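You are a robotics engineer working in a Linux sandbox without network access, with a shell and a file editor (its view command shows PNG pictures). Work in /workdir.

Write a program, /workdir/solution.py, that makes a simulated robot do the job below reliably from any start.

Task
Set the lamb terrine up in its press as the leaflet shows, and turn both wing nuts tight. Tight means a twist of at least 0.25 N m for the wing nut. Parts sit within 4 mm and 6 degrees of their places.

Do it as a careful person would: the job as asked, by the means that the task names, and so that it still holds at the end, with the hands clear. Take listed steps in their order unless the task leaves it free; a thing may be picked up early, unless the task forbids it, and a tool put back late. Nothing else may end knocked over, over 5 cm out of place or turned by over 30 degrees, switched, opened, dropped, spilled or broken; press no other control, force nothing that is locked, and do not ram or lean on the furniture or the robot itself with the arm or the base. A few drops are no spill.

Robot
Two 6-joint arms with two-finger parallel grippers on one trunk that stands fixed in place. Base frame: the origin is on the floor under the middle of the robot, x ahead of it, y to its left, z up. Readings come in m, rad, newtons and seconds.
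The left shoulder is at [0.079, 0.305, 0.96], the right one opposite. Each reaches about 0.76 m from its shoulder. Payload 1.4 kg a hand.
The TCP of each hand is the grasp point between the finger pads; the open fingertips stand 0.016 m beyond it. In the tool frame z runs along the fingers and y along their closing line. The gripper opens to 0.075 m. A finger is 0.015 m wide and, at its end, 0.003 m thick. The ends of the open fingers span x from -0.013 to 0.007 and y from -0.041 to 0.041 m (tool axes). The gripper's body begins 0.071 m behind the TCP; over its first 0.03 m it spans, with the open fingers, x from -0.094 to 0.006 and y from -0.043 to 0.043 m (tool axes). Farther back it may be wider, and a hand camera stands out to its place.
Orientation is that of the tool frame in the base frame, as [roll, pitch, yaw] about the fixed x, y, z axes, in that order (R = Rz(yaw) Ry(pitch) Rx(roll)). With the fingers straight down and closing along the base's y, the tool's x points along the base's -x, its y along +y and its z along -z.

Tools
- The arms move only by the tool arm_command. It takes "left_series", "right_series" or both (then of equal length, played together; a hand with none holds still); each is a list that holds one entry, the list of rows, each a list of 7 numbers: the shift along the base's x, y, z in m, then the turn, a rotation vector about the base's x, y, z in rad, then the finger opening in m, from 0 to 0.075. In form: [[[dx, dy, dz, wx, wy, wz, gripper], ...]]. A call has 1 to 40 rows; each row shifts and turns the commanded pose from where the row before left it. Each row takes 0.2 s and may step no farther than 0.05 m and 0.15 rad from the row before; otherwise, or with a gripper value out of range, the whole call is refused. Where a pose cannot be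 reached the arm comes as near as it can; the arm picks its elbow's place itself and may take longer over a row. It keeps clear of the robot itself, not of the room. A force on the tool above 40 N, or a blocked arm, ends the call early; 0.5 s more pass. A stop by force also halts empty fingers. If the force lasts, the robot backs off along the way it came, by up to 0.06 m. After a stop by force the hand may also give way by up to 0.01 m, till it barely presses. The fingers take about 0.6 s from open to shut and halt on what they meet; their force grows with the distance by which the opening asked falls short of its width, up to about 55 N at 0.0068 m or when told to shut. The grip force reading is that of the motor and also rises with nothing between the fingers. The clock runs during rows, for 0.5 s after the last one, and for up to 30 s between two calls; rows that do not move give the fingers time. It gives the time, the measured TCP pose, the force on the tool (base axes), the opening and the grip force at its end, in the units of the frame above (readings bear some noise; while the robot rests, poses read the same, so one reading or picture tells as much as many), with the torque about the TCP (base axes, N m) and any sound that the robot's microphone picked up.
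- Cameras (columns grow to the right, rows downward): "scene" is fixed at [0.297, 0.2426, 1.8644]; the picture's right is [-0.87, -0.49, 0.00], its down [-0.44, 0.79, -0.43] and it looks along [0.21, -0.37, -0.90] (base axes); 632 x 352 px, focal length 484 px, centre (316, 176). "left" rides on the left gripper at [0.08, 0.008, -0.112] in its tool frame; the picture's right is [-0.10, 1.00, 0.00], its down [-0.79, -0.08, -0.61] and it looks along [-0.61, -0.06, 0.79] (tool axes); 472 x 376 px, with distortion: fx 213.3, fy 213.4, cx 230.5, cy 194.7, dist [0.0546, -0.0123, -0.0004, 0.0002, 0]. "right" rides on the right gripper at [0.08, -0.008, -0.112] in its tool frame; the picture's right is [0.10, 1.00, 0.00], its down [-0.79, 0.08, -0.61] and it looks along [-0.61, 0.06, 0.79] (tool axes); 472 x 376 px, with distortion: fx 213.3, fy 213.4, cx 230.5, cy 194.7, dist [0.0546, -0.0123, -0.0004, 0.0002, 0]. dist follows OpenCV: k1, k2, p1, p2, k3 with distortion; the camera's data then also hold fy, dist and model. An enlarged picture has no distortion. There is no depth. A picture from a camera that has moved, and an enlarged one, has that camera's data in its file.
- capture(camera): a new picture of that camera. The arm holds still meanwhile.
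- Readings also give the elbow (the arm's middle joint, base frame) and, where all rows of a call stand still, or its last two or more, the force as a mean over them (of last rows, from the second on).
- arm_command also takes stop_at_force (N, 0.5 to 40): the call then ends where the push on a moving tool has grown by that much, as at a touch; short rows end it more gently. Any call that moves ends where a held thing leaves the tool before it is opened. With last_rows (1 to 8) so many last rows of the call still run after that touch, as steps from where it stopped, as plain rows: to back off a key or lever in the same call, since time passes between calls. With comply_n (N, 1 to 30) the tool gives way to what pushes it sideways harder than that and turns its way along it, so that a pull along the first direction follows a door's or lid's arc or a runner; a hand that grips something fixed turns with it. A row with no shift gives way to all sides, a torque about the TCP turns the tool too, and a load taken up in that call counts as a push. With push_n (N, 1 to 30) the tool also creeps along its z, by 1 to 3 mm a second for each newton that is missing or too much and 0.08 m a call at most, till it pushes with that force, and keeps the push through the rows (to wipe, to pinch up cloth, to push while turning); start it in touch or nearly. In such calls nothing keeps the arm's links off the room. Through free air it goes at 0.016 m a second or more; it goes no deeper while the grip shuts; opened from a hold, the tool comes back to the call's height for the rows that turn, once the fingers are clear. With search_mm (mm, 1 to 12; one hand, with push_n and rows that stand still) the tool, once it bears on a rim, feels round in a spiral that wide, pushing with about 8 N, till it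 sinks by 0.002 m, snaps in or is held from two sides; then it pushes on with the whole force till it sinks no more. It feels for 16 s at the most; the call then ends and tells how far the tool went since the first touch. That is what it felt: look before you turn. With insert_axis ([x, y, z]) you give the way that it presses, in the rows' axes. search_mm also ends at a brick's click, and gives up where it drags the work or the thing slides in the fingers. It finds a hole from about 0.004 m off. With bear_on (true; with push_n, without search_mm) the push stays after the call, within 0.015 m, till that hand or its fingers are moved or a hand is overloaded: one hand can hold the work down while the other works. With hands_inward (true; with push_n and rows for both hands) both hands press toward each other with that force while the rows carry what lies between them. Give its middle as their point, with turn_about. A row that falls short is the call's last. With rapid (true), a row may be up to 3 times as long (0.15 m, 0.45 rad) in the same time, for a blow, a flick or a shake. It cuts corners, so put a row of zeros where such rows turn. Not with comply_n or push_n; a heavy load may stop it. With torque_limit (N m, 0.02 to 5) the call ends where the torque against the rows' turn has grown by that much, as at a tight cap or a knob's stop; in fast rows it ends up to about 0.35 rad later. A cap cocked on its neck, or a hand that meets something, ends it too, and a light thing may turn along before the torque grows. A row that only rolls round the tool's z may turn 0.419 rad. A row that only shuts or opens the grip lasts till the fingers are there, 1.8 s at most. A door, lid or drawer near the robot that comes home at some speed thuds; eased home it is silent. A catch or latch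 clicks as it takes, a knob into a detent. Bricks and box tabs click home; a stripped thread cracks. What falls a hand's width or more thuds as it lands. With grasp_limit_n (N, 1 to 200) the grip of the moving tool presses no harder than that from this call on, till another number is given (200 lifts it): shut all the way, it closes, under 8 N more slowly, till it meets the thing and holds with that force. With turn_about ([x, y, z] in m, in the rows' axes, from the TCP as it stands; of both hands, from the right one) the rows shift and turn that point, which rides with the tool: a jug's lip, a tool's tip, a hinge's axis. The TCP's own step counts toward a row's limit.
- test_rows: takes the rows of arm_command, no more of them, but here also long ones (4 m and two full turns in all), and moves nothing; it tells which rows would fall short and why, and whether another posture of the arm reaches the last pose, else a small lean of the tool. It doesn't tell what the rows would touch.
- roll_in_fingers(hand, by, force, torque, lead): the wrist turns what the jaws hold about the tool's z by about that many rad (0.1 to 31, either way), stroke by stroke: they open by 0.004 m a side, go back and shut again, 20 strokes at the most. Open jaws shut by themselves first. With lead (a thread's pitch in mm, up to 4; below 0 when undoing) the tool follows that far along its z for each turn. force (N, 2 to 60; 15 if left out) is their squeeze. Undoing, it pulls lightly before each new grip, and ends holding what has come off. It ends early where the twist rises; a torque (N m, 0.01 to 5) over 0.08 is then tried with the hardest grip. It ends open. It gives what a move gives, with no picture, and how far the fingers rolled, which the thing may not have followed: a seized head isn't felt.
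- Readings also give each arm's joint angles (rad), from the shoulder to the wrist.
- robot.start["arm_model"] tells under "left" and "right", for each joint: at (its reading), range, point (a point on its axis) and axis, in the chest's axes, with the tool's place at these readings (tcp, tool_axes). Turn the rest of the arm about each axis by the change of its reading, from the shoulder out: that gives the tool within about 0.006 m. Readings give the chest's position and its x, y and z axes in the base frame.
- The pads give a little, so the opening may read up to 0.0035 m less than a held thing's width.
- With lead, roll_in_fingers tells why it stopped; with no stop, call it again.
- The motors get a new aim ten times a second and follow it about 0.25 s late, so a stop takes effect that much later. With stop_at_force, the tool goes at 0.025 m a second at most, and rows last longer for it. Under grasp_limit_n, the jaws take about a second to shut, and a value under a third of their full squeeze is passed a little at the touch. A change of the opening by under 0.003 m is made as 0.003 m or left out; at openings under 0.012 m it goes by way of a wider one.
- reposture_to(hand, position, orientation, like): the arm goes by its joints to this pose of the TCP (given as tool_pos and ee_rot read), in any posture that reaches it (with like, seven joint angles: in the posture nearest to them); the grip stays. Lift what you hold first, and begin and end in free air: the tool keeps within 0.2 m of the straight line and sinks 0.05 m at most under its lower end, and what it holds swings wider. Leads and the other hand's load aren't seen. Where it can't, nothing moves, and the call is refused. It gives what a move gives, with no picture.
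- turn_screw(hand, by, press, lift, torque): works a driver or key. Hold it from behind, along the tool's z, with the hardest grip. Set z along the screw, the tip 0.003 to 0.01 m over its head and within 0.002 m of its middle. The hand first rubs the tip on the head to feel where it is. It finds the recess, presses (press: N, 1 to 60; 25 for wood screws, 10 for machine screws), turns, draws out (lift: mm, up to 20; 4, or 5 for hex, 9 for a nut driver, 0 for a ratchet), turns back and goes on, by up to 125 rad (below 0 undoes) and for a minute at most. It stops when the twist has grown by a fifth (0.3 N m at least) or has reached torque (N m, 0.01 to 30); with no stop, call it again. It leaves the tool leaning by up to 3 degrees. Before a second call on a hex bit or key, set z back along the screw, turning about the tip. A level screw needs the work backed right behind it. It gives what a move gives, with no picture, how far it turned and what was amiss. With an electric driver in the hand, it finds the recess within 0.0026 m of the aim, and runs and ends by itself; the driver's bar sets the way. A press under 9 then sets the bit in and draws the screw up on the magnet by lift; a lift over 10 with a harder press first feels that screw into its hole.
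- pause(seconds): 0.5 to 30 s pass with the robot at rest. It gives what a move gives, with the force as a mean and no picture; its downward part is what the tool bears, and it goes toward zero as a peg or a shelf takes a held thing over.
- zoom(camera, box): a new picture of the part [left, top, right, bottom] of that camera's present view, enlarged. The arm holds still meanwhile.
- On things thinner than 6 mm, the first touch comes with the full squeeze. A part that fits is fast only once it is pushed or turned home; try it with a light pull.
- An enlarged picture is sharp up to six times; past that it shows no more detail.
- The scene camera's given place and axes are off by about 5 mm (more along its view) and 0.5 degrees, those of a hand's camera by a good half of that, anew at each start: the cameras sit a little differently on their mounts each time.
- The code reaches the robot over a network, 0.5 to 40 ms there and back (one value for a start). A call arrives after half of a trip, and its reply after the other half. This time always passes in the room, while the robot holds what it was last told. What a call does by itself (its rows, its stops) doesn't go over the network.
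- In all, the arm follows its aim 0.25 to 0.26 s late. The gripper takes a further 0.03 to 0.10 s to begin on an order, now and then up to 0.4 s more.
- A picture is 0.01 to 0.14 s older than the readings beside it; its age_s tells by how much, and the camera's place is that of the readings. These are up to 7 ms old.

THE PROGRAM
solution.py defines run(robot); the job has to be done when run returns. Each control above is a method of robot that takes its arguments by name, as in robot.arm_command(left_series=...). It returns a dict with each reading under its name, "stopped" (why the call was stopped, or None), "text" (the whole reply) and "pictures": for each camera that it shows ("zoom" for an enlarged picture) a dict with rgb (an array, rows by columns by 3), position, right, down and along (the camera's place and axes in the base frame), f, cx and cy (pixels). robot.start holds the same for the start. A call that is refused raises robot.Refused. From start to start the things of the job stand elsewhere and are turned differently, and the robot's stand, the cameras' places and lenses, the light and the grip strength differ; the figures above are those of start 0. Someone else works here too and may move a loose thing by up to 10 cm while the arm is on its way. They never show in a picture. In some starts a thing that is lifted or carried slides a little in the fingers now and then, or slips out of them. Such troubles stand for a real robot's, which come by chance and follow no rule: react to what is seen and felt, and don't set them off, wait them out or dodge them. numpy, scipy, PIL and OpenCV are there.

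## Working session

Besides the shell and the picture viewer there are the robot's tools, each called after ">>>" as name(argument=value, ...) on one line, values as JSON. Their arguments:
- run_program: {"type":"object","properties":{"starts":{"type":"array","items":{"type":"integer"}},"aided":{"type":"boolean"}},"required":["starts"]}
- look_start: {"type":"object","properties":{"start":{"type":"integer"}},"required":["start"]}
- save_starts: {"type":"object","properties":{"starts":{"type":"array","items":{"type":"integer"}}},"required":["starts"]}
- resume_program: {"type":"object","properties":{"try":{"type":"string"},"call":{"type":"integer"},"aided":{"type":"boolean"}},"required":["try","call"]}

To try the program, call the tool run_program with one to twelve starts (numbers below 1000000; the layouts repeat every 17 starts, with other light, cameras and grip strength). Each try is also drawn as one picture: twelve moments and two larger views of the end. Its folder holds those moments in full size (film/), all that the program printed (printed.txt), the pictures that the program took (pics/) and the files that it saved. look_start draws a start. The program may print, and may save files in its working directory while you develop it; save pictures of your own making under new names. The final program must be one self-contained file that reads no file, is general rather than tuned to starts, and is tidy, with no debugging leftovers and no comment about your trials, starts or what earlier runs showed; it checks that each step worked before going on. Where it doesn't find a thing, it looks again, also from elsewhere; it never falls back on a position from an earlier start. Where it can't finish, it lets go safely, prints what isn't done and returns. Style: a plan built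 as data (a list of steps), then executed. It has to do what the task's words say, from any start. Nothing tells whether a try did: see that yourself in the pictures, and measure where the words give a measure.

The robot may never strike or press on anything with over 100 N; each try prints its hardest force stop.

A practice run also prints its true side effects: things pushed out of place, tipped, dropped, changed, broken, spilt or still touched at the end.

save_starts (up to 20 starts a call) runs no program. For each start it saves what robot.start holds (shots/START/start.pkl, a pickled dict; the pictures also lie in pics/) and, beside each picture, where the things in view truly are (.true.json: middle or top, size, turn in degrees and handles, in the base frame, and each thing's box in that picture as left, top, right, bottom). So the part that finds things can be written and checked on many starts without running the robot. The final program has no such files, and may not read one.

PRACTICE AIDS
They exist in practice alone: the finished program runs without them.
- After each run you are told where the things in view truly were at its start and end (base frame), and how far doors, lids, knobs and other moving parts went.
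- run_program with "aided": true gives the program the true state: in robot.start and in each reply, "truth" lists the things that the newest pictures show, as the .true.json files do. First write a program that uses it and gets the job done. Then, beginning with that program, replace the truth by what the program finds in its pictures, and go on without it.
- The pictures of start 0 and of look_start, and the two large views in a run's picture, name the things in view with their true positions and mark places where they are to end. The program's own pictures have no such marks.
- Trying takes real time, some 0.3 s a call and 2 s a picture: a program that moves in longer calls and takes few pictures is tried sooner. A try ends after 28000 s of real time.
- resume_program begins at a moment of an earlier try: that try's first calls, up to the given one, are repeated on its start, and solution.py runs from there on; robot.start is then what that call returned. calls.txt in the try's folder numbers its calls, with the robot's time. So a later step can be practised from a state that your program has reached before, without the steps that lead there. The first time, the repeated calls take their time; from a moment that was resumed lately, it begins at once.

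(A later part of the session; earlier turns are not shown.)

```bash
cd /workdir/dev; cat d_view.py e_arm.py
```

```text
# ---------------------------------------------------------------- pictures

def camera_pose(picture):
    axes = np.array([picture["right"], picture["down"], picture["along"]]).T
    return pose(picture["position"], Rotation.from_matrix(axes).as_matrix())


def pinhole(picture):
    """The image without distortion, its focal length and its centre."""
    rgb, f = np.ascontiguousarray(picture["rgb"], np.uint8), picture["f"]
    centre = np.array([picture["cx"], picture["cy"]]) - 0.5
    if picture.get("dist") is not None:
        lens = np.array([[f, 0, centre[0]], [0, picture.get("fy", f), centre[1]], [0, 0, 1]])
        f *= 1.07
        ideal = np.array([[f, 0, centre[0]], [0, f, centre[1]], [0, 0, 1]])
        rgb = cv2.undistort(rgb, lens, np.array(picture["dist"], float), None, ideal)
    return rgb, f, centre


def mosaic(wide, tiles, scale):
    """One large image from enlarged parts of a wide picture, each brought to that picture's exposure."""
    rgb, f, centre = pinhole(wide)
    rgb, f, centre = cv2.resize(rgb, None, fx=scale, fy=scale), f * scale, (centre + 0.5) * scale - 0.5
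    for tile, tile_f, tile_centre in map(pinhole, tiles):
        ratio = f / tile_f
        warp = np.c_[np.eye(2) * ratio, centre - ratio * tile_centre]
        shown = cv2.warpAffine(np.ones(tile.shape[:2], np.uint8), warp, rgb.shape[1::-1], flags=cv2.INTER_NEAREST) > 0
        tile = cv2.warpAffine(tile, warp, rgb.shape[1::-1], borderMode=cv2.BORDER_REPLICATE)[shown]
        rgb[shown] = np.clip(tile * (rgb[shown].mean(0) / tile.mean(0)), 0, 255)
    return rgb, f, centre


class View:
    """A pinhole image, with the maps of its edges and colours."""
    DIRECTIONS = 8

    def __init__(self, rgb, f, centre, cast=0.0):
        self.rgb, self.f, self.centre, self.cast = rgb, f, centre, cast
        self.height, self.width = rgb.shape[:2]
        log = np.log(cv2.GaussianBlur(rgb.astype(np.float32), (0, 0), 0.8) + 14)
        red, green, blue = cv2.split(log)
        self.tone = cv2.merge([log.mean(2), 2.4 * (red - green), 2.0 * (blue - green)])
        self.hue = cv2.merge([red - green, blue - green]) - np.float32(cast)
        self.colours, self.responses = {}, {}

    def part(self, points, scale=1.0):
        """The part of the image round these points of the camera's frame."""
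        pixels = self.project(points[points[:, 2] > 0.02])
        left, top = np.clip(pixels.min(0) - 8, 0, [self.width - 16, self.height - 16]).astype(int)
        right, bottom = np.clip(pixels.max(0) + 8, [left + 16, top + 16], [self.width, self.height]).astype(int)
        rgb = cv2.resize(self.rgb[top:bottom, left:right], None, fx=scale, fy=scale, interpolation=cv2.INTER_AREA)
        return View(rgb, self.f * scale, (self.centre - [left, top] + 0.5) * scale - 0.5, self.cast)

    def white(self):
        """The hue of the bright, nearly grey parts of the image."""
        bright = self.tone[..., 0] > np.median(self.tone[..., 0])
        hues, white = self.hue[bright & (self.rgb.max(2) < 250)], np.zeros(2)
        for reach in (0.25, 0.15, 0.1):
            near = np.linalg.norm(hues - white, axis=1) < reach
            white = np.median(hues[near], 0) if near.sum() > 200 else white
        return white + self.cast

    def likeness(self, pixels, colour):
        """How much the pixels are of a colour (0 to 1)."""
        if colour not in self.colours:
            middle, width, glare = map(np.float32, colour)
            offset, drift = (self.hue - middle) / width, GLARE * glare / width
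            offset -= np.clip(offset @ drift / (drift @ drift), 0, 1)[..., None] * drift
            self.colours[colour] = np.pad(np.exp(-0.5 * np.sum(offset ** 2, -1) ** 2)[1:-1, 1:-1], 1)
        return self.at(self.colours[colour], pixels)

    def at(self, image, pixels, *layer):
        column = np.clip(pixels[..., 0] + 0.5, 0, self.width - 1).astype(int)
        row = np.clip(pixels[..., 1] + 0.5, 0, self.height - 1).astype(int)
        return image[(*layer, row, column)]

    def project(self, points):
        return points[..., :2] / np.maximum(points[..., 2:], 1e-3) * self.f + self.centre

    def inside(self, pixels, border=3):
        return ((pixels >= border) & (pixels <= [self.width - 1 - border, self.height - 1 - border])).all(-1)

    def response(self, level):
        """For each direction, how much there is an edge across it within about 2**level pixels."""
        if level not in self.responses:
            smooth = cv2.GaussianBlur(self.tone, (0, 0), 0.8 + 0.25 * level)
            dx, dy = (cv2.Sobel(smooth, cv2.CV_32F, *order, scale=1 / 8) for order in ((1, 0), (0, 1)))
            xx, xy, yy = ((a * b).sum(2) for a, b in ((dx, dx), (dx, dy), (dy, dy)))
            total = xx + yy + 1e-9
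            strength = total / (total + 0.02 ** 2) * (0.6 + 0.4 * total / (total + 0.08 ** 2))
            maps = []
            reach = 2 ** level
            disc = cv2.getStructuringElement(cv2.MORPH_RECT, (reach | 1, reach | 1))
            for angle in np.arange(self.DIRECTIONS) * np.pi / self.DIRECTIONS:
                c, s = np.float32(np.cos(angle)), np.float32(np.sin(angle))
                share = (c * c * xx + 2 * c * s * xy + s * s * yy) / total
                maps.append(cv2.GaussianBlur(cv2.dilate(strength * share ** 4, disc), (0, 0), 0.5 * reach))
            self.responses[level] = np.array(maps)
        return self.responses[level]

    def edge_support(self, pixels, normals, level):
        direction = np.round(np.arctan2(normals[..., 1], normals[..., 0]) / np.pi * self.DIRECTIONS).astype(int)
        return self.at(self.response(level), pixels, direction % self.DIRECTIONS)

    def nearest_edges(self, pixels, normals, spread):
        """The offset along each normal to the likeliest edge, and how clear that edge is (0 to 1)."""
        reach = int(2.5 * spread + 3)
        steps = np.arange(-reach, reach + 1)
        along = normals[:, ::-1] * [1, -1]
        profile = 0
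        for side in (-1.5, 0, 1.5):
            at = ((pixels + side * along)[:, None] + normals[:, None] * steps[:, None]).astype(np.float32)
            profile = profile + cv2.remap(self.tone, at, None, cv2.INTER_LINEAR, borderMode=cv2.BORDER_REPLICATE) / 3
        # The slope is taken on linear brightness so that blur does not draw an edge toward its dark side.
        light = np.exp(profile[..., :1])
        slope = np.linalg.norm((profile[:, 2:] - profile[:, :-2]) * (light / light.mean(1, keepdims=True))[:, 1:-1], axis=2) / 2
        before, middle, after = slope[:, :-2], slope[:, 1:-1], slope[:, 2:]
        offset = steps[2:-2] + np.clip(0.5 * (before - after) / np.minimum(before - 2 * middle + after, -1e-9), -0.5, 0.5)
        merit = np.where((middle >= before) & (middle > after), middle, 0) * np.exp(-0.5 * (offset / spread) ** 2)
        best = np.arange(len(pixels)), merit.argmax(1)
        peak = np.where(merit[best] > 0, middle[best], 0)
        return offset[best], peak ** 2 / (peak ** 2 + 0.018 ** 2)


class Contour:
    """The visible edge samples of one shape in one view."""

    def __init__(self, view, shape, place, covers, most=350):
        eye = inverse(place)[:3, 3]
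        index, local, outline = shape.edges(eye)
        points = apply(place, local)
        keep = np.flatnonzero(view.inside(view.project(points)) & (points[:, 2] > 0.02))
        sunk = 0.4 * MM + 0.4 * shape.radius[index] * (shape.kind[index] != LIMB)
        keep = keep[~shape.covers(local[keep], eye, -sunk[keep])]
        for other, other_place, grow in covers:
            if len(keep):
                back = inverse(other_place)
                keep = keep[~other.covers(apply(back, points[keep]), back[:3, 3], grow)]
        if len(keep) > most:
            keep = keep[np.linspace(0, len(keep) - 1, most).astype(int)]
        self.view, self.index, self.local = view, index[keep], local[keep]
        self.tangent = shape.tangent[self.index]
        self.weight = shape.weight[self.index] * np.where(outline[keep], 1.0, 0.6)
        self.move(place)

    def move(self, place):
        self.points = apply(place, self.local)
        self.pixels = self.view.project(self.points)
        heading = self.view.project(self.points + self.tangent @ place[:3, :3].T * 1e-4) - self.pixels
        self.normals = unit(heading[:, ::-1] * [1, -1])
        self.scale = self.view.f / np.maximum(self.points[:, 2], 0.02)

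    def gradient(self, direction):
        """How each pixel moves along the given image direction for a twist about the camera."""
        direction = np.broadcast_to(direction, self.pixels.shape)
        flat = self.points[:, :2] / self.points[:, 2:]
        pull = np.c_[direction, -np.sum(direction * flat, 1)] * self.scale[:, None]
        return np.c_[pull, np.cross(self.points, pull)]

    def support(self):
        """The share of the samples that lie on an edge of the picture."""
        if len(self.index) < 6:
            return 0.0
        tolerance = 0.8 + 0.4 * MM * np.median(self.scale)
        offset, clear = self.view.nearest_edges(self.pixels, self.normals, tolerance)
        return np.average(clear * np.exp(-0.5 * (offset / tolerance) ** 2), weights=self.weight)


def coarse_fit(view, contours, twists, random):
    """Searches the whole prior, in whitened coordinates, for the step that lays the contours on edges."""
    motion = np.concatenate([np.stack([c.gradient(d) @ t for d in np.eye(2)], 1) for c, t in zip(contours, twists)])
    pixels, normals = (np.concatenate([getattr(c, key) for c in contours]) for key in ("pixels", "normals"))
    weight = np.concatenate([c.weight * np.sqrt(60 / max(len(c.weight), 15)) for c in contours])
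    keep = random.permutation(len(pixels))[:260]
    motion, pixels, normals, weight = motion[keep], pixels[keep], normals[keep], weight[keep]
    _, gains, modes = np.linalg.svd(motion.reshape(-1, motion.shape[2]) / np.sqrt(len(keep)), full_matrices=False)
    modes = modes[:12][gains[:12] > 0.7]
    if not len(modes):
        return np.zeros(motion.shape[2])
    gains, motion = gains[:len(modes)], (motion @ modes.T).astype(np.float32)

    def merit(steps, level):
        moved = pixels + np.moveaxis(motion @ steps.T.astype(np.float32), 2, 0)
        return 70 * view.edge_support(moved, normals, level) @ weight / weight.sum() - 0.5 * np.sum(steps ** 2, 1)

    top = int(np.clip(np.log2(gains[0] / 1.5), 0, 4))
    steps = random.normal(0, 1.15, (2500, len(modes)))
    steps[0] = 0
    steps = steps[np.argsort(-merit(steps, top))[:60]]
    for level in np.repeat(np.arange(top, -1, -1), 2):
        spread = np.minimum(0.7, 0.55 * 2 ** level / gains)
        trials = steps[:, None] + random.normal(0, 1, (len(steps), 900 // len(steps), len(modes))) * spread
        trials[:, 0] = steps
        merits = merit(trials.reshape(-1, len(modes)), level).reshape(len(steps), -1)
        steps = trials[np.arange(len(steps)), merits.argmax(1)][np.argsort(-merits.max(1))[:max(6, len(steps) * 3 // 5)]]
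    return steps[0] @ modes


def edge_equations(contour, twist, spread):
    """The weighted normal equations that draw a contour onto its nearest edges."""
    noise = np.hypot(0.5, 0.25 * MM * contour.scale)
    width = max(spread, 1.2 * np.median(noise))
    offset, clear = contour.view.nearest_edges(contour.pixels, contour.normals, width)
    weight = contour.weight * clear / (1 + (offset / (0.7 * width)) ** 2) ** 2 / noise ** 2
    weight /= max(1.0, len(offset) / 40)
    rows = contour.gradient(contour.normals)
    return twist.T @ (rows.T * weight @ rows) @ twist, twist.T @ (rows.T @ (weight * offset))


def fit_edges(view, shapes, places, twists, covers, random):
    """Finds the step, in whitened coordinates, that lays the shapes on the view's edges.

    places(step) gives their poses in the camera's frame and twists their derivatives. Returns the step, its
    information matrix and the contours."""
    def trace(step):
        placed = list(zip(shapes, places(step)))
        return [Contour(view, shape, place, covers + [(*other, -0.3 * MM) for other in placed[:k] + placed[k + 1:]])
                for k, (shape, place) in enumerate(placed)]

    size = twists[0].shape[1]
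    step, information = np.zeros(size), np.eye(size)
    contours = trace(step)
    shown = [k for k, contour in enumerate(contours) if len(contour.index) >= 8]
    if not shown:
        return step, information, contours
    step = coarse_fit(view, [contours[k] for k in shown], [twists[k] for k in shown], random)
    for count, spread in enumerate((4, 3, 2, 2, 1.5, 1, 1)):
        if count in (0, 3):
            contours = trace(step)
        information, pull = np.eye(size), -step
        for contour, place, twist in zip(contours, places(step), twists):
            contour.move(place)
            if len(contour.index) >= 8:
                matrix, vector = edge_equations(contour, twist, spread)
                information, pull = information + matrix, pull + vector
        step = step + np.linalg.solve(information, pull)
    for contour, place in zip(contours, places(step)):
        contour.move(place)
    return step, information, contours


# ---------------------------------------------------------------- arms

def spins(axis, angles):
    """Rotation matrices about one coordinate axis, for an array of angles."""
    i, j = (axis + 1) % 3, (axis + 2) % 3
    out = np.zeros(np.shape(angles) + (3, 3))
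    out[..., axis, axis] = 1
    out[..., i, i] = out[..., j, j] = np.cos(angles)
    out[..., j, i] = np.sin(angles)
    out[..., i, j] = -out[..., j, i]
    return out


class Chain:
    """One arm's kinematics. Angles count from the posture with the arm ahead and the fingers straight down."""
    JOINTS = [0, 1, 3, 4, 5, 6]
    AXES = [2, 1, 1, 1, 0, 2]
    REFERENCE = np.array([0, 0, 1, 1, 1, 0]) * np.pi / 2

    def __init__(self, model, chest):
        at, limits, points, axes = (np.array(model[key])[self.JOINTS] for key in ("at", "range", "point", "axis"))
        moved, places, signs = pose(chest), [], []
        for point, axis, angle, k in zip(points, unit(axes), self.REFERENCE - at, self.AXES):
            places.append(apply(moved, point))
            signs.append(np.sign(moved[k, :3] @ axis))
            moved = moved @ pose(point, turn(axis * angle)) @ pose(-point)
        wrist = np.array([places[5][0], places[0][1], places[4][2]])
        self.limits = np.sort((limits - self.REFERENCE[:, None]) * np.array(signs)[:, None], 1)
        self.foot = places[0]
        self.links = np.diff([*places[:4], wrist, wrist, apply(moved, model["tcp"])], axis=0) * [1, 0, 1]
        self.down = np.diag([-1.0, 1.0, -1.0])

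    def frames(self, angles):
        """For postures, the tool's pose and each joint's place and axis."""
        angles = np.asarray(angles, float)
        rotation, place, places, axes = np.eye(3), self.foot + np.zeros(angles.shape[:-1] + (3,)), [], []
        for k, axis in enumerate(self.AXES):
            rotation = rotation @ spins(axis, angles[..., k])
            places.append(place)
            axes.append(rotation[..., axis])
            place = place + rotation @ self.links[k]
        return pose(place, rotation @ self.down), np.stack(places, -2), np.stack(axes, -2)

    def tool(self, angles):
        return self.frames(angles)[0]

    def solve(self, tools):
        """The postures for tool poses, and how far each stays from full stretch (about rad; below zero if beyond)."""
        rotation = tools[..., :3, :3] @ self.down
        wrist = tools[..., :3, 3] - rotation @ self.links[5] - self.foot
        heading = np.arctan2(wrist[..., 1], wrist[..., 0])
        local = spins(2, -heading) @ rotation
        pitch = np.arctan2(local[..., 0, 2], local[..., 2, 2])
        side = np.arcsin(np.clip(-local[..., 1, 2], -1, 1))
        roll = np.arctan2(local[..., 1, 0], local[..., 1, 1])
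        span = (spins(2, -heading) @ wrist[..., None])[..., 0] - spins(1, pitch) @ self.links[3] - self.links[0]
        upper, fore = np.linalg.norm(self.links[1:3], axis=1)
        length = np.maximum(np.linalg.norm(span, axis=-1), 1e-6)
        bend = np.arccos(np.clip((length ** 2 - upper ** 2 - fore ** 2) / (2 * upper * fore), -1, 1))
        slope = np.arctan2(span[..., 0], span[..., 2]) - np.arctan2(fore * np.sin(bend), upper + fore * np.cos(bend))
        rest = np.arctan2(self.links[1:3, 0], self.links[1:3, 2])
        shoulder, elbow = slope - rest[0], bend - rest[1] + rest[0]
        angles = np.stack([heading, shoulder, elbow, wrap(pitch - shoulder - elbow), side, roll], -1)
        return angles, 5 * (upper + fore - length)

    def margin(self, angles):
        return np.minimum(angles - self.limits[:, 0], self.limits[:, 1] - angles).min(-1)


class Hand:
    """One arm: what it reads, what it was last told, and how far its readings are believed to be off.

    Its errors are, for each joint, an offset, a flex under gravity and a play, and a small wander of the tool."""
    STIFFNESS = np.array([80, 80, 80, 40, 40, 40])
    WANDER = spread_of(0.6, 0.15)

    def __init__(self, name, start, belief):
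        self.name, self.side = name, 1 if name == "left" else -1
        self.chain = Chain(start["arm_model"][name], np.array(start["chest position"]))
        self.errors, self.play, self.trim, self.load = np.zeros(24), np.zeros(6), np.zeros(6), 0.0
        belief.add(self, np.r_[np.full(6, 0.03), 0, 0.004, 0.004, 0.01, 0.01, 0.01, np.full(6, 0.0025), self.WANDER])
        self.noted = np.zeros(6)
        self.note(start)
        self.aim, self.opening, self.held = self.angles, WIDE_OPEN, None
        self.camera = Camera(name, start["pictures"][name], belief, self)
        self.rest = pose((0.09, self.side * 0.52, 1.0), turn(UP * self.side * 1.43) @ self.chain.down)

    def note(self, reply, way=()):
        """Takes in the readings of a reply, after a move by way of these postures."""
        self.gap, self.moment = reply[self.name + "_finger_gap"], np.array(reply[self.name + "_moment"])
        self.set_reading(pose(reply[self.name + "_tool_pos"],
                              Rotation.from_euler("xyz", reply[self.name + "_ee_rot"]).as_matrix()))
        changes = np.diff([self.noted, *way, self.angles], axis=0)
        for change in changes:
            self.play = np.clip(self.play + change / 0.01, -1, 1)
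        self.wander(np.exp(-0.02 - np.linalg.norm(changes, axis=1).sum() / 0.4))
        self.noted = self.angles

    def set_reading(self, read):
        self.read, self.angles = read, self.chain.solve(read)[0]

    def wander(self, kept):
        """Forgets all but this share of the tool's wander."""
        self.errors[18:] *= kept
        self.belief.redefine(self, self.belief.rows(self, np.diag(np.r_[np.ones(18), np.full(6, kept)])))
        self.belief.loosen(self.belief.rows(self, np.eye(24)[18:]).T * self.WANDER * np.sqrt(1 - kept ** 2))

    def torques(self, angles):
        """The torques of gravity at the joints: of the arm's own weight, and of its load."""
        tool, places, axes = self.chain.frames(angles)
        joint = np.moveaxis(places, -2, 0)
        weights = [(0.9, (joint[1] + joint[2]) / 2, 1), (0.9, (joint[2] + joint[3]) / 2, 2), (0.4, joint[3], 2),
                   (0.4, joint[5], 4), (0.9, tool[..., :3, :] @ [-0.03, 0, -0.12, 1], 5), (self.load, tool[..., :3, 3], 5)]
        lever = np.cross(-9.81 * UP, axes)
        torques = [mass * np.sum((point[..., None, :] - places) * lever, -1) * (np.arange(6) <= last)
                   for mass, point, last in weights]
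        return sum(torques[:-1]), torques[-1]

    def bias(self, angles, errors):
        return errors[:6] + errors[6:12] * sum(self.torques(angles)) + errors[12:18] * self.play

    def tool_at(self, angles, errors=None):
        """Where the tool truly is at these readings."""
        errors = self.errors if errors is None else errors
        tool = self.chain.tool(angles + self.bias(angles, errors))
        return pose(tool[..., :3, 3] + errors[18:21], turn(errors[21:]) @ tool[..., :3, :3])

    def place(self, step=None):
        return self.tool_at(self.angles, None if step is None else self.errors + step[self.slot])

    def twists(self):
        tool, places, axes = self.chain.frames(self.angles + self.bias(self.angles, self.errors))
        joints = np.c_[np.cross(places, axes), axes].T
        return self.belief.rows(self, np.c_[joints, joints * sum(self.torques(self.angles)), joints * self.play,
                                            twist_about(tool[:3, 3])])

    def correct(self, step):
        self.errors = self.errors + step[self.slot]

    def postures(self, tools):
        """About the readings at which the tool truly has these poses, and how far they stay from the arm's limits."""
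        true, stretch = self.chain.solve(tools)
        angles = true - self.bias(self.angles, self.errors)
        return angles, np.minimum(stretch, self.chain.margin(angles))

    def exact(self, tools):
        """The readings at which the tool truly has these poses."""
        angles, true = self.postures(tools)[0], self.chain.solve(tools)[0]
        for _ in range(3):
            angles = angles + true - self.chain.solve(self.tool_at(angles))[0]
        return angles

    def raised(self, angles, rise, pull):
        """A posture with the tool so much higher and nearer, and as near as it takes to reach that height."""
        if not rise and not pull:
            return angles
        tool = self.chain.tool(angles)
        inward = unit((self.chain.foot - tool[:3, 3]) * [1, 1, 0])
        postures, stretch = self.chain.solve(shifted(tool, UP * rise + np.arange(pull, 0.3, 0.01)[:, None] * inward))
        return np.clip(postures[np.argmax(stretch > 0.08)], *(self.chain.limits + [0.06, -0.06]).T)

    def aims(self, postures):
        """What the arm is to be told so that it comes to these postures in spite of its load and its friction."""
        return postures - self.torques(postures)[1] / self.STIFFNESS + self.trim

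    def rows(self, aims, openings):
        """The rows from the present aim through these aims."""
        tools = self.chain.tool(np.vstack([self.aim, aims]))
        return np.c_[[difference(b, a) for a, b in zip(tools, tools[1:])], np.broadcast_to(openings, len(aims))]

    def arm_shape(self):
        """The forearm and the upper arm, roughly, in the base frame."""
        shape, joints = Shape(1), self.chain.frames(self.angles)[1]
        for ends in (joints[1:3], joints[2:4]):
            shape.solid([end + 0.06 * sign * axis for end in ends for sign in (1, -1) for axis in np.eye(3)])
        return shape.finish(0.03)


def line(a, b, step, step_turn=0.1):
    """Poses from a, which is left out, straight to b."""
    change = difference(b, a)
    count = int(max(np.linalg.norm(change[:3]) / step, np.linalg.norm(change[3:]) / step_turn)) + 1
    return np.array([nudged(a, change * (k + 1) / count) for k in range(count)])
```

```bash
cd /workdir/dev; cat f_belief.py g_find.py
```

```text
# ---------------------------------------------------------------- what the robot believes

class Belief:
    """One Gaussian estimate over the cameras' mounts, the arms' errors and the poses of all things.

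    A member has a slot in the state. Its place(step) is its pose after a step of the state, its twists() the
    derivative of that pose, and its correct(step) takes the step for good."""

    def __init__(self):
        self.covariance = np.zeros((0, 0))
        self.members = []
        self.random = np.random.default_rng(0)

    def add(self, member, spread):
        member.belief, member.slot = self, slice(len(self.covariance), len(self.covariance) + len(spread))
        self.covariance = block_diag(self.covariance, np.diag(np.square(spread)))
        self.members.append(member)

    def rows(self, member, block):
        out = np.zeros((len(block), len(self.covariance)))
        out[:, member.slot] = block
        return out

    def correct(self, step):
        for member in self.members:
            member.correct(step)

    def loosen(self, columns):
        """Adds noise; each column is one independent cause of it."""
        self.covariance += columns @ columns.T

    def redefine(self, member, rows):
        """The member's error becomes these rows times the state's error."""
        change = np.eye(len(self.covariance))
        change[member.slot] = rows
        self.covariance = change @ self.covariance @ change.T

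    def tie(self, rows, misses, spread):
        """Takes in that the rows times the state's error are these misses."""
        gain = self.covariance @ rows.T @ np.linalg.inv(rows @ self.covariance @ rows.T + np.diag(np.square(spread)))
        self.covariance -= gain @ rows @ self.covariance
        self.correct(gain @ misses)

    def doubt(self, thing, eye):
        """The standard deviation of a thing's place as an eye sees it, in its worst direction."""
        rows = np.linalg.solve(twist_about(thing.centre()), thing.twists() - eye.twists())[:3]
        return np.sqrt(np.linalg.eigvalsh(rows @ self.covariance @ rows.T)[-1])

    def observe(self, view, eye, things, covers, wanted=()):
        """Fits the things to a view, leaving out those that it doesn't bear out. Returns each one's support."""
        size = len(self.covariance)
        root = np.linalg.cholesky((self.covariance + self.covariance.T) / 2 + 1e-14 * np.eye(size))
        back = inverse(eye.place())
        things, supports = list(things), {}
        while things:
            # Each thing may also seem a little off in this view alone, as no model of a shape is exact.
            slack = [spread_of(0.15, 0.012 / thing.shape.size) for thing in things]
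            twists = []
            for k, thing in enumerate(things):
                own = np.zeros((6, 6 * len(things)))
                own[:, 6 * k:6 * k + 6] = twist_about(thing.centre()) * slack[k]
                twists.append(twist_about(back[:3, 3], back[:3, :3]) @ np.c_[(thing.twists() - eye.twists()) @ root, own])

            def places(whitened):
                step, own_steps = root @ whitened[:size], whitened[size:].reshape(-1, 6) * slack
                camera = inverse(eye.place(step))
                return [camera @ nudged(t.place(step), own, t.centre(step)) for t, own in zip(things, own_steps)]

            whitened, information, contours = fit_edges(view, [t.shape for t in things], places, twists, covers, self.random)
            seen = {thing: thing.support(contour, place) for thing, contour, place in zip(things, contours, places(whitened))
                    if len(contour.index) >= 8}
            supports.update(seen)
            doubtful = [thing for thing in seen if seen[thing] < SUPPORTED]
            if not doubtful:
                self.covariance = root @ np.linalg.inv(information)[:size, :size] @ root.T
                self.correct(root @ whitened[:size])
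                break
            doubtful = [thing for thing in doubtful if thing not in wanted] or doubtful
            things = [thing for thing in seen if thing not in doubtful]
        return supports


SUPPORTED = 0.3


class Thing:
    """A thing of the job. Its pose is kept in the base frame, or in the tool frame of the hand that holds it."""

    def __init__(self, name, kind, belief):
        self.name, self.kind, self.shape = name, kind, kind.shape
        self.pose = self.hand = self.grasp = self.seat = None
        belief.add(self, np.zeros(6))

    def own_pose(self, step):
        return self.pose if step is None else nudged(self.pose, step[self.slot], apply(self.pose, self.shape.middle))

    def place(self, step=None):
        return self.hand.place(step) @ self.own_pose(step) if self.hand else self.own_pose(step)

    def centre(self, step=None):
        return apply(self.place(step), self.shape.middle)

    def own_twists(self):
        return twist_about(self.centre(), self.hand.place()[:3, :3] if self.hand else np.eye(3))

    def twists(self):
        return self.belief.rows(self, self.own_twists()) + (self.hand.twists() if self.hand else 0)

    def correct(self, step):
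        if self.pose is not None:
            self.pose = self.own_pose(step)

    def loosen(self, spread):
        self.belief.loosen(self.belief.rows(self, np.diag(spread)).T)

    def set(self, place, spread, eye=None):
        """Forgets where the thing was: it is at this place, as seen by this eye."""
        self.hand, self.pose = None, place
        self.belief.redefine(self, np.linalg.solve(self.own_twists(), eye.twists()) if eye else 0)
        self.loosen(spread)

    def hand_over(self, hand):
        """From now on the thing moves with this hand, or with none."""
        place, twists = self.place(), self.twists()
        self.hand, self.pose = hand, inverse(hand.place()) @ place if hand else place
        self.belief.redefine(self, np.linalg.solve(self.own_twists(), twists - (hand.twists() if hand else 0)))

    def support(self, contour, place):
        return self.kind.support(contour, place)


class Fingers:
    """A hand's own fingers, as something for its camera to see."""

    def __init__(self, hand):
        self.shape, self.place, self.twists = gripper_shape(round(hand.gap / MM, 1), False), hand.place, hand.twists

    def centre(self, step=None):
        return self.place(step)[:3, 3]

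    def support(self, contour, place):
        return contour.support()


class Camera:
    """A camera that is fixed in the room or rides on a hand, some way off its reported pose."""

    def __init__(self, name, picture, belief, hand=None):
        self.name, self.hand = name, hand
        self.lens = picture
        self.pose = self.mount = inverse(hand.read) @ camera_pose(picture) if hand else camera_pose(picture)
        self.cast = np.zeros(2)
        belief.add(self, spread_of(2.5, 0.35) if hand else spread_of(7, 0.5))

    def place(self, step=None):
        own = self.pose if step is None else nudged(self.pose, step[self.slot])
        return self.hand.place(step) @ own if self.hand else own

    def twists(self):
        axes = self.hand.place()[:3, :3] if self.hand else np.eye(3)
        return self.belief.rows(self, twist_about(self.place()[:3, 3], axes)) + (self.hand.twists() if self.hand else 0)

    def correct(self, step):
        self.pose = nudged(self.pose, step[self.slot])

    def pixels(self, points):
        """Where the points lie in this camera's plain picture."""
        points = apply(inverse(self.place()), points)
        flat = np.clip(points[:, :2] / np.maximum(points[:, 2:], 0.02), -1.5, 1.5)
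        first, second = (0, 0) if self.lens.get("dist") is None else self.lens["dist"][:2]
        square = np.sum(flat ** 2, 1, keepdims=True)
        return flat * (1 + first * square + second * square ** 2) * self.lens["f"] + [self.lens["cx"], self.lens["cy"]]

    def box(self, points):
        """The box to enlarge so as to show these points."""
        size = np.array(self.lens["rgb"].shape[1::-1])
        pixels = np.clip(self.pixels(points), 0, size)
        half = size / 2 * np.clip(np.max(np.ptp(pixels, axis=0) / size), 1 / 6, 1)
        middle = np.clip((pixels.min(0) + pixels.max(0)) / 2, half, size - half)
        return [int(round(edge)) for edge in np.r_[middle - half, middle + half]]


# ---------------------------------------------------------------- finding things

def ground(solids, points):
    """The height of the table, or of what lies on it, at these points."""
    return np.max([np.full(len(points), TABLE)] + [shape.top(place, points) for shape, place in solids], axis=0)


def lowered(shape, place, solids):
    """The place moved up or down until the shape rests on the solids."""
    points = apply(place, shape.skin)
    return shifted(place, UP * np.max(ground(solids, points) - points[:, 2]))


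def steadiness(shape, place, solids):
    """How far the shape's middle lies inside the points on which it rests."""
    points = apply(place, shape.skin)
    feet = points[points[:, 2] - ground(solids, points) < 0.8 * MM, :2]
    if len(feet) < 3:
        return -1.0
    return cv2.pointPolygonTest(cv2.convexHull(np.float32(feet / MM)), apply(place, shape.middle)[:2] / MM, True) * MM


def lies(kind, rests, step, yaws=None):
    """The ways in which a thing may lie, each with its middle over the origin and its foot at height zero."""
    for rest in rests:
        upright = rest[2, 2] > 0.99
        period = 2 * np.pi / len(kind.symmetries[kind.symmetries[:, 2, 2] > 0]) if upright else 2 * np.pi
        for yaw in np.arange(0, period, step) if yaws is None else yaws:
            posture = turned(UP * yaw) @ rest
            middle, foot = apply(posture, kind.shape.middle), apply(posture, kind.shape.hull)[:, 2].min()
            yield shifted(posture, [-middle[0], -middle[1], -foot])


def guesses(kind, view, camera, area, solids, yaws, count):
    """The likeliest places of a thing in a view, from its colour and a coarse match of its edges."""
    step = 0.003 if kind.small else 0.007
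    (left, near), (right, far) = area
    spots = np.stack(np.meshgrid(np.arange(left, right, step), np.arange(near, far, step), 0.0), -1).reshape(-1, 3)
    spots[:, 2] = ground(solids, spots)
    back = inverse(camera)
    middle = apply(back, spots.mean(0))
    scale = min(1.0, 3.0 / step * np.linalg.norm(middle) / view.f)
    view = view.part(apply(back, np.r_[spots[::37], spots[::37] + UP * 0.07]), scale)
    seen = apply(back, spots).astype(np.float32)
    paint = kind.paint[:: max(1, len(kind.paint) // 6) | 1]
    found = []
    for posture in lies(kind, kind.rests, min(0.26, 0.02 / kind.shape.size), yaws):
        def pixels(points, index):
            return view.project(seen[index, None] + (apply(posture, points) @ back[:3, :3].T).astype(np.float32))

        index = np.flatnonzero(view.likeness(pixels(paint, slice(None)), kind.colour).mean(1) > 0.3)
        if not len(index):
            continue
        eye = apply(inverse(shifted(posture, np.median(spots[index], 0))), camera[:3, 3])
        samples, points, outline = kind.shape.edges(eye)
        keep = np.flatnonzero(~kind.shape.covers(points, eye, -0.0015))
        keep = keep[np.linspace(0, len(keep) - 1, 70).astype(int)]
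        at = pixels(points[keep], index)
        normals = (pixels(points[keep] + kind.shape.tangent[samples[keep]] * MM, index) - at)[..., ::-1] * [1, -1]
        weight = kind.shape.weight[samples[keep]] * np.where(outline[keep], 1.0, 0.6)
        score = view.edge_support(at, normals, 1) @ weight / weight.sum()
        score *= 0.3 + view.likeness(pixels(kind.paint, index), kind.colour).mean(1)
        for _ in range(count):
            best = score.argmax()
            found.append((score[best], shifted(posture, spots[index[best]])))
            score[np.linalg.norm(spots[index] - spots[index[best]], axis=1) < 0.25 * kind.shape.size] = 0
    found.sort(key=lambda guess: -guess[0])
    kept = []
    for score, place in found:
        if len(kept) < count and score > 0.55 * found[0][0] and all(apart(kind, place, other) > 1.6 * step for other in kept):
            kept.append(place)
    return kept


def apart(kind, a, b):
    """How far a thing's corners lie apart at two places, given its symmetry."""
    return np.linalg.norm(apply(a @ kind.symmetries, kind.shape.hull) - apply(b, kind.shape.hull), axis=2).mean(1).min()


def refine(kind, view, camera, place, spread, solids, random):
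    """The place drawn onto the view's edges, and its support there."""
    back, centre = inverse(camera), apply(place, kind.shape.middle)
    view = view.part(apply(back, centre + (apply(place, kind.shape.hull) - centre) * (1.2 + 0.03 / kind.shape.size)))
    twists = twist_about(apply(back, centre), back[:3, :3]) * spread
    covers = [(shape, back @ other, -0.001) for shape, other in solids if shape.high[2] > 0.027]
    step, _, (contour,) = fit_edges(view, [kind.shape], lambda z: [back @ nudged(place, z * spread, centre)], [twists],
                                    covers, random)
    place = nudged(place, step * spread, centre)
    return place, kind.support(contour, back @ place) - 0.004 * step @ step


def find(kind, view, camera, area, solids, taken, random, yaws=None):
    """The best place of a thing of this kind in the area, away from the places that are taken, and its support."""
    best = None, 0.0
    spread = spread_of((3, 3, 1.5), 12) if kind.small else spread_of((5, 5, 2), (2.5, 2.5, 3))
    for place in guesses(kind, view, camera, area, solids, yaws, (10 if kind.small else 5) * (1 + len(taken))):
        centre = apply(place, kind.shape.middle)
        if all(np.linalg.norm((centre - apply(other, kind.shape.middle))[:2]) > min(0.2, 0.33 * kind.shape.size)
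               for other in taken):
            best = max(best, refine(kind, view, camera, place, spread, solids, random), key=lambda fit: fit[1])
    return best
```

```bash
cd /workdir/dev; cat h_bench.py; cat dbg.py build.py lib.py
```

```text
# ---------------------------------------------------------------- seeing and moving

class Trouble(Exception):
    """A step did not go as planned."""


WORK_AREA = (0.2, -0.47), (0.8, 0.42)
STOCK = ("mould board", "parts board", "base", "mould", "pan", "plate", "beam", "spring", "spring", "nut", "nut",
         "washer", "washer")
VIEWPOINTS = (0.27, 0.17, -0.3), (0.33, 0.36, -0.7), (0.33, 0.03, -0.3)
STAR = np.r_[np.eye(3), -np.eye(3)]
FOUND = 0.6

TABLE_TOP = blocks_shape(((0.15, -0.8, TABLE - 0.05), (1.1, 0.8, TABLE)))
PLATFORM = blocks_shape(((-0.2, -0.36, 0.5), (0.15, 0.36, 0.88)))
FITTINGS = add_fittings(Shape(1)).finish()
# Other people's things stand beside the boards and behind them; these blocks are in the boards' frames.
LEFT_OF_BOARDS = blocks_shape(((-0.14, 0.165, 0), (0.06, 0.5, 0.07)), ((0.06, 0.15, 0), (0.18, 0.5, 0.135)))
RIGHT_OF_BOARDS = blocks_shape(((-0.12, -0.45, 0), (0.2, -0.157, 0.036)), ((-0.1, -0.45, 0), (0.2, -0.2, 0.07)))
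BEHIND_BOARDS = blocks_shape(((0.33, -0.5, 0), (0.5, 0.8, 0.25)))


class Bench:
    """The robot at its table: its hands and cameras, the things of the job, and the ways to look and to move."""

    def __init__(self, robot):
        self.robot, self.belief = robot, Belief()
        self.hands = [Hand(name, robot.start, self.belief) for name in ("left", "right")]
        self.scene = Camera("scene", robot.start["pictures"]["scene"], self.belief)
        kinds = make_kinds()
        self.things = [Thing(name, kinds[name], self.belief) for name in STOCK]
        self.boards, self.base = self.things[:2], self.things[2]
        self.unchecked = list(self.hands)

    def named(self, name):
        return [thing for thing in self.things if thing.name == name]

    def known(self):
        return [thing for thing in self.things if thing.pose is not None]

    def solids(self, without=()):
        return [(thing.shape, thing.place()) for thing in self.known() if thing not in without and not thing.hand]

    def floors(self):
        """What loose things may lie on."""
        return [(thing.shape, thing.place()) for thing in self.known()
                if thing in self.boards or thing is self.base or thing.seat and not thing.kind.small]

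    def surroundings(self):
        zones = [(PLATFORM, np.eye(4))]
        for shape, board in zip((LEFT_OF_BOARDS, RIGHT_OF_BOARDS, BEHIND_BOARDS), self.boards + self.boards[1:]):
            if board.pose is not None:
                zones.append((shape, flat_pose(*board.pose[:2, 3], TABLE, 0)))
        return zones

    def obstacles(self, without=()):
        return self.solids(without) + self.surroundings() + [(TABLE_TOP, np.eye(4))]

    # ---- moving

    def send(self, series, **options):
        """Plays {hand: (postures, openings)}. Returns why the move was stopped, if it was."""
        aims = {hand: hand.aims(np.array(postures)) for hand, (postures, _) in series.items()}
        rows = {hand: hand.rows(aims[hand], openings) for hand, (_, openings) in series.items()}
        for first in range(0, max(map(len, rows.values())), 40):
            reply = self.robot.arm_command(
                **{hand.name + "_series": [rows[hand][first:first + 40].tolist()] for hand in series}, **options)
            if reply["stopped"]:
                break
        for hand, (postures, _) in series.items():
            hand.note(reply, postures[:-4] if len(postures) > 9 and not reply["stopped"] else ())
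            hand.aim, hand.opening = hand.angles if reply["stopped"] else aims[hand][-1], rows[hand][-1, 6]
        return reply["stopped"]

    def follow(self, ways, speed=0.03):
        """Moves {hand: postures} through these postures, with this mean step for a row and a gentle start and end."""
        paths = {hand: np.vstack([hand.aim - hand.aims(hand.angles) + hand.angles, way]) for hand, way in ways.items()}
        lengths = 1e-6
        for hand, path in paths.items():
            tools = hand.chain.tool(path)
            steps = np.array([difference(b, a) for a, b in zip(tools, tools[1:])])
            lengths = np.maximum(lengths, np.max([np.linalg.norm(steps[:, :3], axis=1) / speed,
                                                  np.linalg.norm(steps[:, 3:], axis=1) / min(0.085, 5 * speed),
                                                  np.abs(np.diff(path, axis=0)).max(1) / 0.1], axis=0))
        marks = np.r_[0, np.cumsum(lengths)]
        times = np.linspace(0, 1, int(marks[-1]) + 2)[1:]
        times = np.r_[times - np.sin(2 * np.pi * times) / (4 * np.pi), 1] * marks[-1]
        stopped = self.send({hand: (np.transpose([np.interp(times, marks, joint) for joint in path.T]), hand.opening)
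                             for hand, path in paths.items()})
        if stopped:
            raise Trouble(f"a move was stopped: {stopped}")

    def slide(self, hand, tool, speed=0.012):
        """Moves the tool in a straight line."""
        self.follow({hand: hand.exact(line(hand.place(), tool, 0.01))}, speed)

    def settle(self, goals, tolerance=0.6 * MM, tries=4):
        """Trims the aims until the hands in {hand: tool} are at their goals."""
        for _ in range(tries):
            if all(np.linalg.norm(difference(tool, hand.place()) * [1, 1, 0.6, 0.06, 0.06, 0.06]) < tolerance
                   for hand, tool in goals.items()):
                break
            for hand, tool in goals.items():
                hand.trim = np.clip(hand.aim + 0.8 * (hand.exact(tool) - hand.angles) - hand.aims(hand.exact(tool))
                                    + hand.trim, -0.07, 0.07)
            self.follow({hand: [hand.exact(tool)] for hand, tool in goals.items()}, 0.01)

    def set_fingers(self, openings):
        self.send({hand: ([hand.aim - hand.aims(hand.angles) + hand.angles] * 3, opening) for hand, opening in openings.items()})

    def room(self, hand, tools, obstacles, within):
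        """How far the hand and what it holds stay from the obstacles at these poses."""
        gap = clearance(gripper_shape(round(max(hand.gap, hand.opening) / MM)), tools, obstacles, within)
        if hand.held:
            gap = np.minimum(gap, clearance(hand.held.shape, tools @ hand.held.pose, obstacles, within))
        return gap

    def travel(self, hand, tool, margin=0.025):
        """Moves the tool to a pose by the lowest way that keeps clear of everything."""
        other = self.hands[hand is self.hands[0]]
        obstacles = self.obstacles() + [(gripper_shape(75), other.place()), (other.arm_shape(), np.eye(4))]
        start, goal = hand.angles, hand.exact(tool)
        ends = hand.tool_at(np.array([start, goal]))
        end_room = self.room(hand, ends, obstacles, margin)
        best = None
        for rise_a, rise_b, pull in sorted(itertools.product((0, 0.03, 0.07, 0.12, 0.18), (0, 0.03, 0.07, 0.12, 0.18),
                                                             (0, 0.1)), key=sum):
            corners = [start, hand.raised(start, rise_a, pull), hand.raised(goal, rise_b, pull), goal]
            way = np.vstack([np.linspace(a, b, int(np.abs(b - a).max() / 0.035) + 2)[1:] for a, b in zip(corners, corners[1:])])
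            tools = hand.tool_at(way)
            away = np.linalg.norm(tools[:, None, :3, 3] - ends[:, :3, 3], axis=2)
            wanted = np.minimum(margin, (end_room - 0.002 + 0.2 * away).min(1))
            lack = np.max(wanted - self.room(hand, tools, obstacles, margin))
            if best is None or lack < best[0] - 0.001:
                best = lack, way
            if lack <= 0:
                break
        if best[0] > 0.7 * margin:
            raise Trouble("there is no clear way for the hand")
        hand.trim = np.zeros(6)
        self.follow({hand: best[1]})

    def retire(self, hand):
        if np.linalg.norm(difference(hand.rest, hand.read)[:3]) > 0.08:
            self.travel(hand, hand.rest)

    # ---- looking

    def picture(self, camera, box=None):
        reply = self.robot.zoom(camera=camera.name, box=box) if box else self.robot.capture(camera=camera.name)
        picture = reply["pictures"]["zoom" if box else camera.name]
        if camera.hand:
            camera.hand.set_reading(camera_pose(picture) @ inverse(camera.mount))
        return picture

    def observe(self, view, camera, wanted=()):
        """Takes in what a view shows of all known things. Returns the support of those that should show."""
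        back, shown = inverse(camera.place()), [thing for thing in wanted if thing not in self.things]
        for thing in self.known():
            points = apply(back @ thing.place(), thing.shape.skin)
            if view.inside(view.project(points[points[:, 2] > 0.02]), -10).any():
                shown.append(thing)
        covers = []
        for hand in self.hands:
            own = hand is camera.hand
            if not own or not any(isinstance(thing, Fingers) for thing in wanted):
                covers.append((gripper_shape(round(hand.gap / MM), not own), back @ hand.place(), MM if own else 0.008))
            if not own:
                covers.append((hand.arm_shape(), back, 0.01))
        return self.belief.observe(view, camera, shown, covers, wanted)

    def look(self, camera, things, focus=None):
        """Enlarges the things, or just these points of them. Returns the weakest support among the things."""
        points = np.vstack([apply(thing.place(), thing.shape.hull) for thing in things]) if focus is None else focus
        margin = 0.006 + 2.5 * max(self.belief.doubt(thing, camera) for thing in things)
        box = camera.box((points[:, None] + margin * STAR).reshape(-1, 3))
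        supports = self.observe(View(*pinhole(self.picture(camera, box)), camera.cast), camera, things)
        return min(supports.get(thing, 0.0) for thing in things)

    def panorama(self, camera, grid):
        """A sharp view of the work area, put together from enlarged pictures."""
        wide = self.picture(camera)
        camera.cast = View(*pinhole(wide)).white()
        cell = np.array(wide["rgb"].shape[1::-1]) // grid
        points = np.stack(np.meshgrid(*np.linspace(*WORK_AREA, 30).T, [TABLE, TABLE + 0.07]), -1).reshape(-1, 3)
        cells = [corner for corner in np.unique(camera.pixels(points) // cell, axis=0) if 0 <= min(corner) <= max(corner) < grid]
        tiles = [self.picture(camera, [int(edge) for edge in np.r_[corner * cell, (corner + 1) * cell]]) for corner in cells]
        return View(*mosaic(wide, tiles, grid), camera.cast)

    def lay(self, thing):
        """Takes in that a loose thing rests on what is under it, and level if it can."""
        place, shape = thing.place(), thing.shape
        floors = [] if thing in self.boards else [floor for floor in self.floors() if floor[0] is not shape]
        axis = place[:3, 2] * np.sign(place[2, 2] + 1e-9)
        level = lowered(shape, nudged(place, np.r_[ORIGIN, turn_vector(align(axis, UP))], thing.centre()), floors)
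        rows = self.belief.rows(thing, np.eye(6))
        if axis[2] > np.cos((20 if thing.kind.small else 8) * DEG) and steadiness(shape, level, floors) > 1.5 * MM:
            misses = np.r_[apply(level, shape.middle) - thing.centre(), difference(level, place)[3:]]
            self.belief.tie(rows[2:5], misses[2:5], spread_of(0.3, 0.02 / shape.size)[2:5])
        elif thing.kind.small:
            drops = [lowered(shape, shifted(place, 0.003 * way), floors)[2, 3] - place[2, 3] for way in STAR[[0, 1, 3, 4]]]
            if np.ptp(drops) < 1.5 * MM:
                self.belief.tie(rows[2:3], [np.mean(drops)], [0.7 * MM])

    def seek(self, thing, view, camera, area, least=FOUND):
        """Searches a view for a thing. If it shows with at least this support, the thing is taken to be there."""
        board = thing in self.boards
        twins = [other.place() for other in (self.boards if board else self.named(thing.name))
                 if other is not thing and other.pose is not None]
        floors = [] if board else [floor for floor in self.floors() if floor[0] is not thing.shape]
        place, support = find(thing.kind, view, camera.place(), area, floors, twins, self.belief.random,
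                              np.arange(-4, 5) * 0.05 if board else None)
        if support >= least:
            thing.set(place, spread_of(2, 8) if thing.kind.small else spread_of(2, 1.5), camera)
            # A camera tells little about distance: the thing may lie anywhere along its ray.
            self.belief.loosen(self.belief.rows(thing, np.eye(6))[:3].T @ unit(thing.centre() - camera.place()[:3, 3])[:, None] * 0.006)
            self.lay(thing)
        return support >= least

    def search(self, camera, grid, afresh):
        """Looks for the missing things; afresh, also for those loose things that someone may have moved."""
        view = self.panorama(camera, grid)
        supports = self.observe(view, camera)
        for thing in self.things:
            if thing.pose is None:
                self.seek(thing, view, camera, WORK_AREA)
            elif afresh and not thing.hand and not thing.seat and thing not in self.boards:
                support = supports.get(thing, 0.0)
                if not self.seek(thing, view, camera, WORK_AREA, max(FOUND, support + 0.04)) and supports.get(thing, 1) < 0.4:
                    thing.pose = None
        self.observe(view, camera)

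    def calibrate(self, hand):
        """Finds how the hand's camera sits, from its own fingers and from the things that are known."""
        for opening in (0.03, WIDE_OPEN):
            self.set_fingers({hand: opening})
            fingers = Fingers(hand)
            self.look(hand.camera, [fingers], apply(hand.place(), fingers.shape.point))

    def survey(self):
        """Looks over the table, from more and more places, until every thing is found."""
        for hand in self.hands:
            self.retire(hand)
        self.search(self.scene, 4, True)
        for (x, y, yaw), hand in itertools.product(VIEWPOINTS, self.hands):
            if len(self.known()) < len(self.things) or hand in self.unchecked:
                self.travel(hand, pose((x, hand.side * y, 1.0), turn(UP * hand.side * yaw) @ hand.chain.down))
                wide = View(*pinhole(self.picture(hand.camera)))
                self.observe(wide, hand.camera)
                if hand in self.unchecked:
                    hand.camera.cast = wide.white()
                    self.calibrate(hand)
                    self.unchecked.remove(hand)
                if len(self.known()) < len(self.things):
                    self.search(hand.camera, 3, False)
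                self.retire(hand)
        missing = [thing.name for thing in self.things if thing.pose is None]
        if missing:
            raise Trouble("not found: " + ", ".join(missing))


# development only: logging wrapped round the real code
import pickle,time,traceback,sys
np.set_printoptions(precision=2,suppress=True,linewidth=200)
TN={'press base':'base','drip pan':'pan','terrine mould':'mould','pressing plate':'plate','press beam':'beam','mould board':'mould board','press parts board':'parts board','press spring':'spring','thick washer':'washer','wing nut':'nut'}
class Dbg: n=0;t=0;calls=0;truth=None;log=open('log.txt','w',buffering=1);bench=None;t0=time.time();moves=[]
def say(*a):print('%4d %5.0f %5.0f'%(Dbg.calls,Dbg.t,time.time()-Dbg.t0),*a,file=Dbg.log)
class Spy:
    def __init__(s,r):s.r=r;s.start=r.start;s.Refused=r.Refused
    def __getattr__(s,k):
        def f(**kw):
            d=getattr(s.r,k)(**kw);Dbg.calls+=1;Dbg.t=d.get('t',Dbg.t);Dbg.last=d
            if d.get('truth'):Dbg.truth=d['truth']
            if d.get('stopped'):say('STOPPED',d['stopped'])
            ex=[l for l in d['text'].split('\n') if k not in('zoom','capture') and not l.startswith(('t:','left','right','chest'))]
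            if ex:say('TEXT',ex)
            return d
        return f
def versus(t):
    tr=[x for x in Dbg.truth or [] if TN.get(x['name'])==getattr(t,'name',0)]
    if not tr:return ''
    x=min(tr,key=lambda x:np.linalg.norm(x['centre']-t.centre()));return '(%.0f %.0f %.0f|%.0f/%d)'%(*((t.centre()-x['centre'])*1e3),tilt_of(t.place())/DEG,x['tilt'])
_fit=fit_edges
def fit_edges(view,*a):
    out=_fit(view,*a);Dbg.fit=(view,out[2],np.linalg.norm(out[0]));return out
_obs=Bench.observe
def observe(self,view,camera,wanted=()):
    Dbg.fit=None;Dbg.bench=self;sup=_obs(self,view,camera,wanted);Dbg.n+=1
    say('  see',Dbg.n,camera.name,'f%.0f'%view.f,'z%.1f'%(Dbg.fit[2] if Dbg.fit else -1),' '.join('%s%s %.2f%s'%('*'*(t in wanted),getattr(t,'name','fingers')[:7].replace(' ','_'),s,versus(t) if t in wanted else '') for t,s in sup.items()))
    k=1 if view.width>1000 else 2;im=cv2.resize(view.rgb[...,::-1],None,fx=k,fy=k,interpolation=cv2.INTER_CUBIC)
    for c in (Dbg.fit[1] if Dbg.fit else []):
        for u in (c.pixels+.5)*k-.5:
            if abs(u).max()<1e4:cv2.circle(im,(int(u[0]*16),int(u[1]*16)),20,(255,0,255),-1,cv2.LINE_AA,4)
    cv2.putText(im,'%d %s'%(Dbg.n,camera.name),(8,40),0,1.4,(0,255,255),3);cv2.imwrite('see%03d.jpg'%Dbg.n,im);return sup
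Bench.observe=observe
_send=Bench.send
def send(self,series,**kw):
    r=_send(self,series,**kw)
    for h,(p,o) in series.items():Dbg.moves.append(dict(n=Dbg.calls,h=h.name,aim=h.aim,goal=p[-1],q=h.angles,load=h.load,tau=h.torques(h.angles)[1],gap=h.gap,m=h.moment,f=Dbg.last[h.name+'_wrist_force'],rows=len(p)))
    return r
Bench.send=send
def dump(b,name):
    pickle.dump(dict(things=[(t.name,t.pose) for t in b.things],errors=[h.errors for h in b.hands],start={k:v for k,v in b.robot.start.items()},moves=Dbg.moves),open(name,'wb'))
import sys,glob
mods=sorted(glob.glob('/workdir/dev/[a-m]_*.py'))
s='\n\n\n'.join(open(f).read().strip('\n') for f in mods)+'\n'
for extra in sys.argv[1:]:s+='\n\n'+open('/workdir/dev/'+extra).read()
open('/workdir/solution.py','w').write(s);compile(s,'solution.py','exec');print(s.count('\n'),'lines')
import glob,pickle,time,sys,os
for f in sorted(glob.glob('/workdir/dev/[a-m]_*.py')):exec(compile(open(f).read(),f,'exec'))
np.set_printoptions(precision=3,suppress=True,linewidth=190)
TN={'press base':'base','drip pan':'pan','terrine mould':'mould','pressing plate':'plate','press beam':'beam','mould board':'mould board','press parts board':'parts board','press spring':'spring','thick washer':'washer','wing nut':'nut'}
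def draw(v,cs,k=1,im=None,col=(0,0,255)):
    if im is None:im=cv2.resize(v.rgb[...,::-1],None,fx=k,fy=k,interpolation=cv2.INTER_CUBIC)
    for c in cs:
        for u in (c.pixels+.5)*k-.5:cv2.circle(im,(int(u[0]*16),int(u[1]*16)),12,col,-1,cv2.LINE_AA,4)
    return im
def sheet(ims,cols,w,h,out='/tmp/v.png'):
    M=np.zeros((-(-len(ims)//cols)*h,cols*w,3),np.uint8)
    for k,i in enumerate(ims):
        s=min(w/i.shape[1],h/i.shape[0]);i=cv2.resize(i,(int(i.shape[1]*s),int(i.shape[0]*s)),interpolation=cv2.INTER_AREA);M[k//cols*h:k//cols*h+i.shape[0],k%cols*w:k%cols*w+i.shape[1]]=i
    cv2.imwrite(out,M)
```

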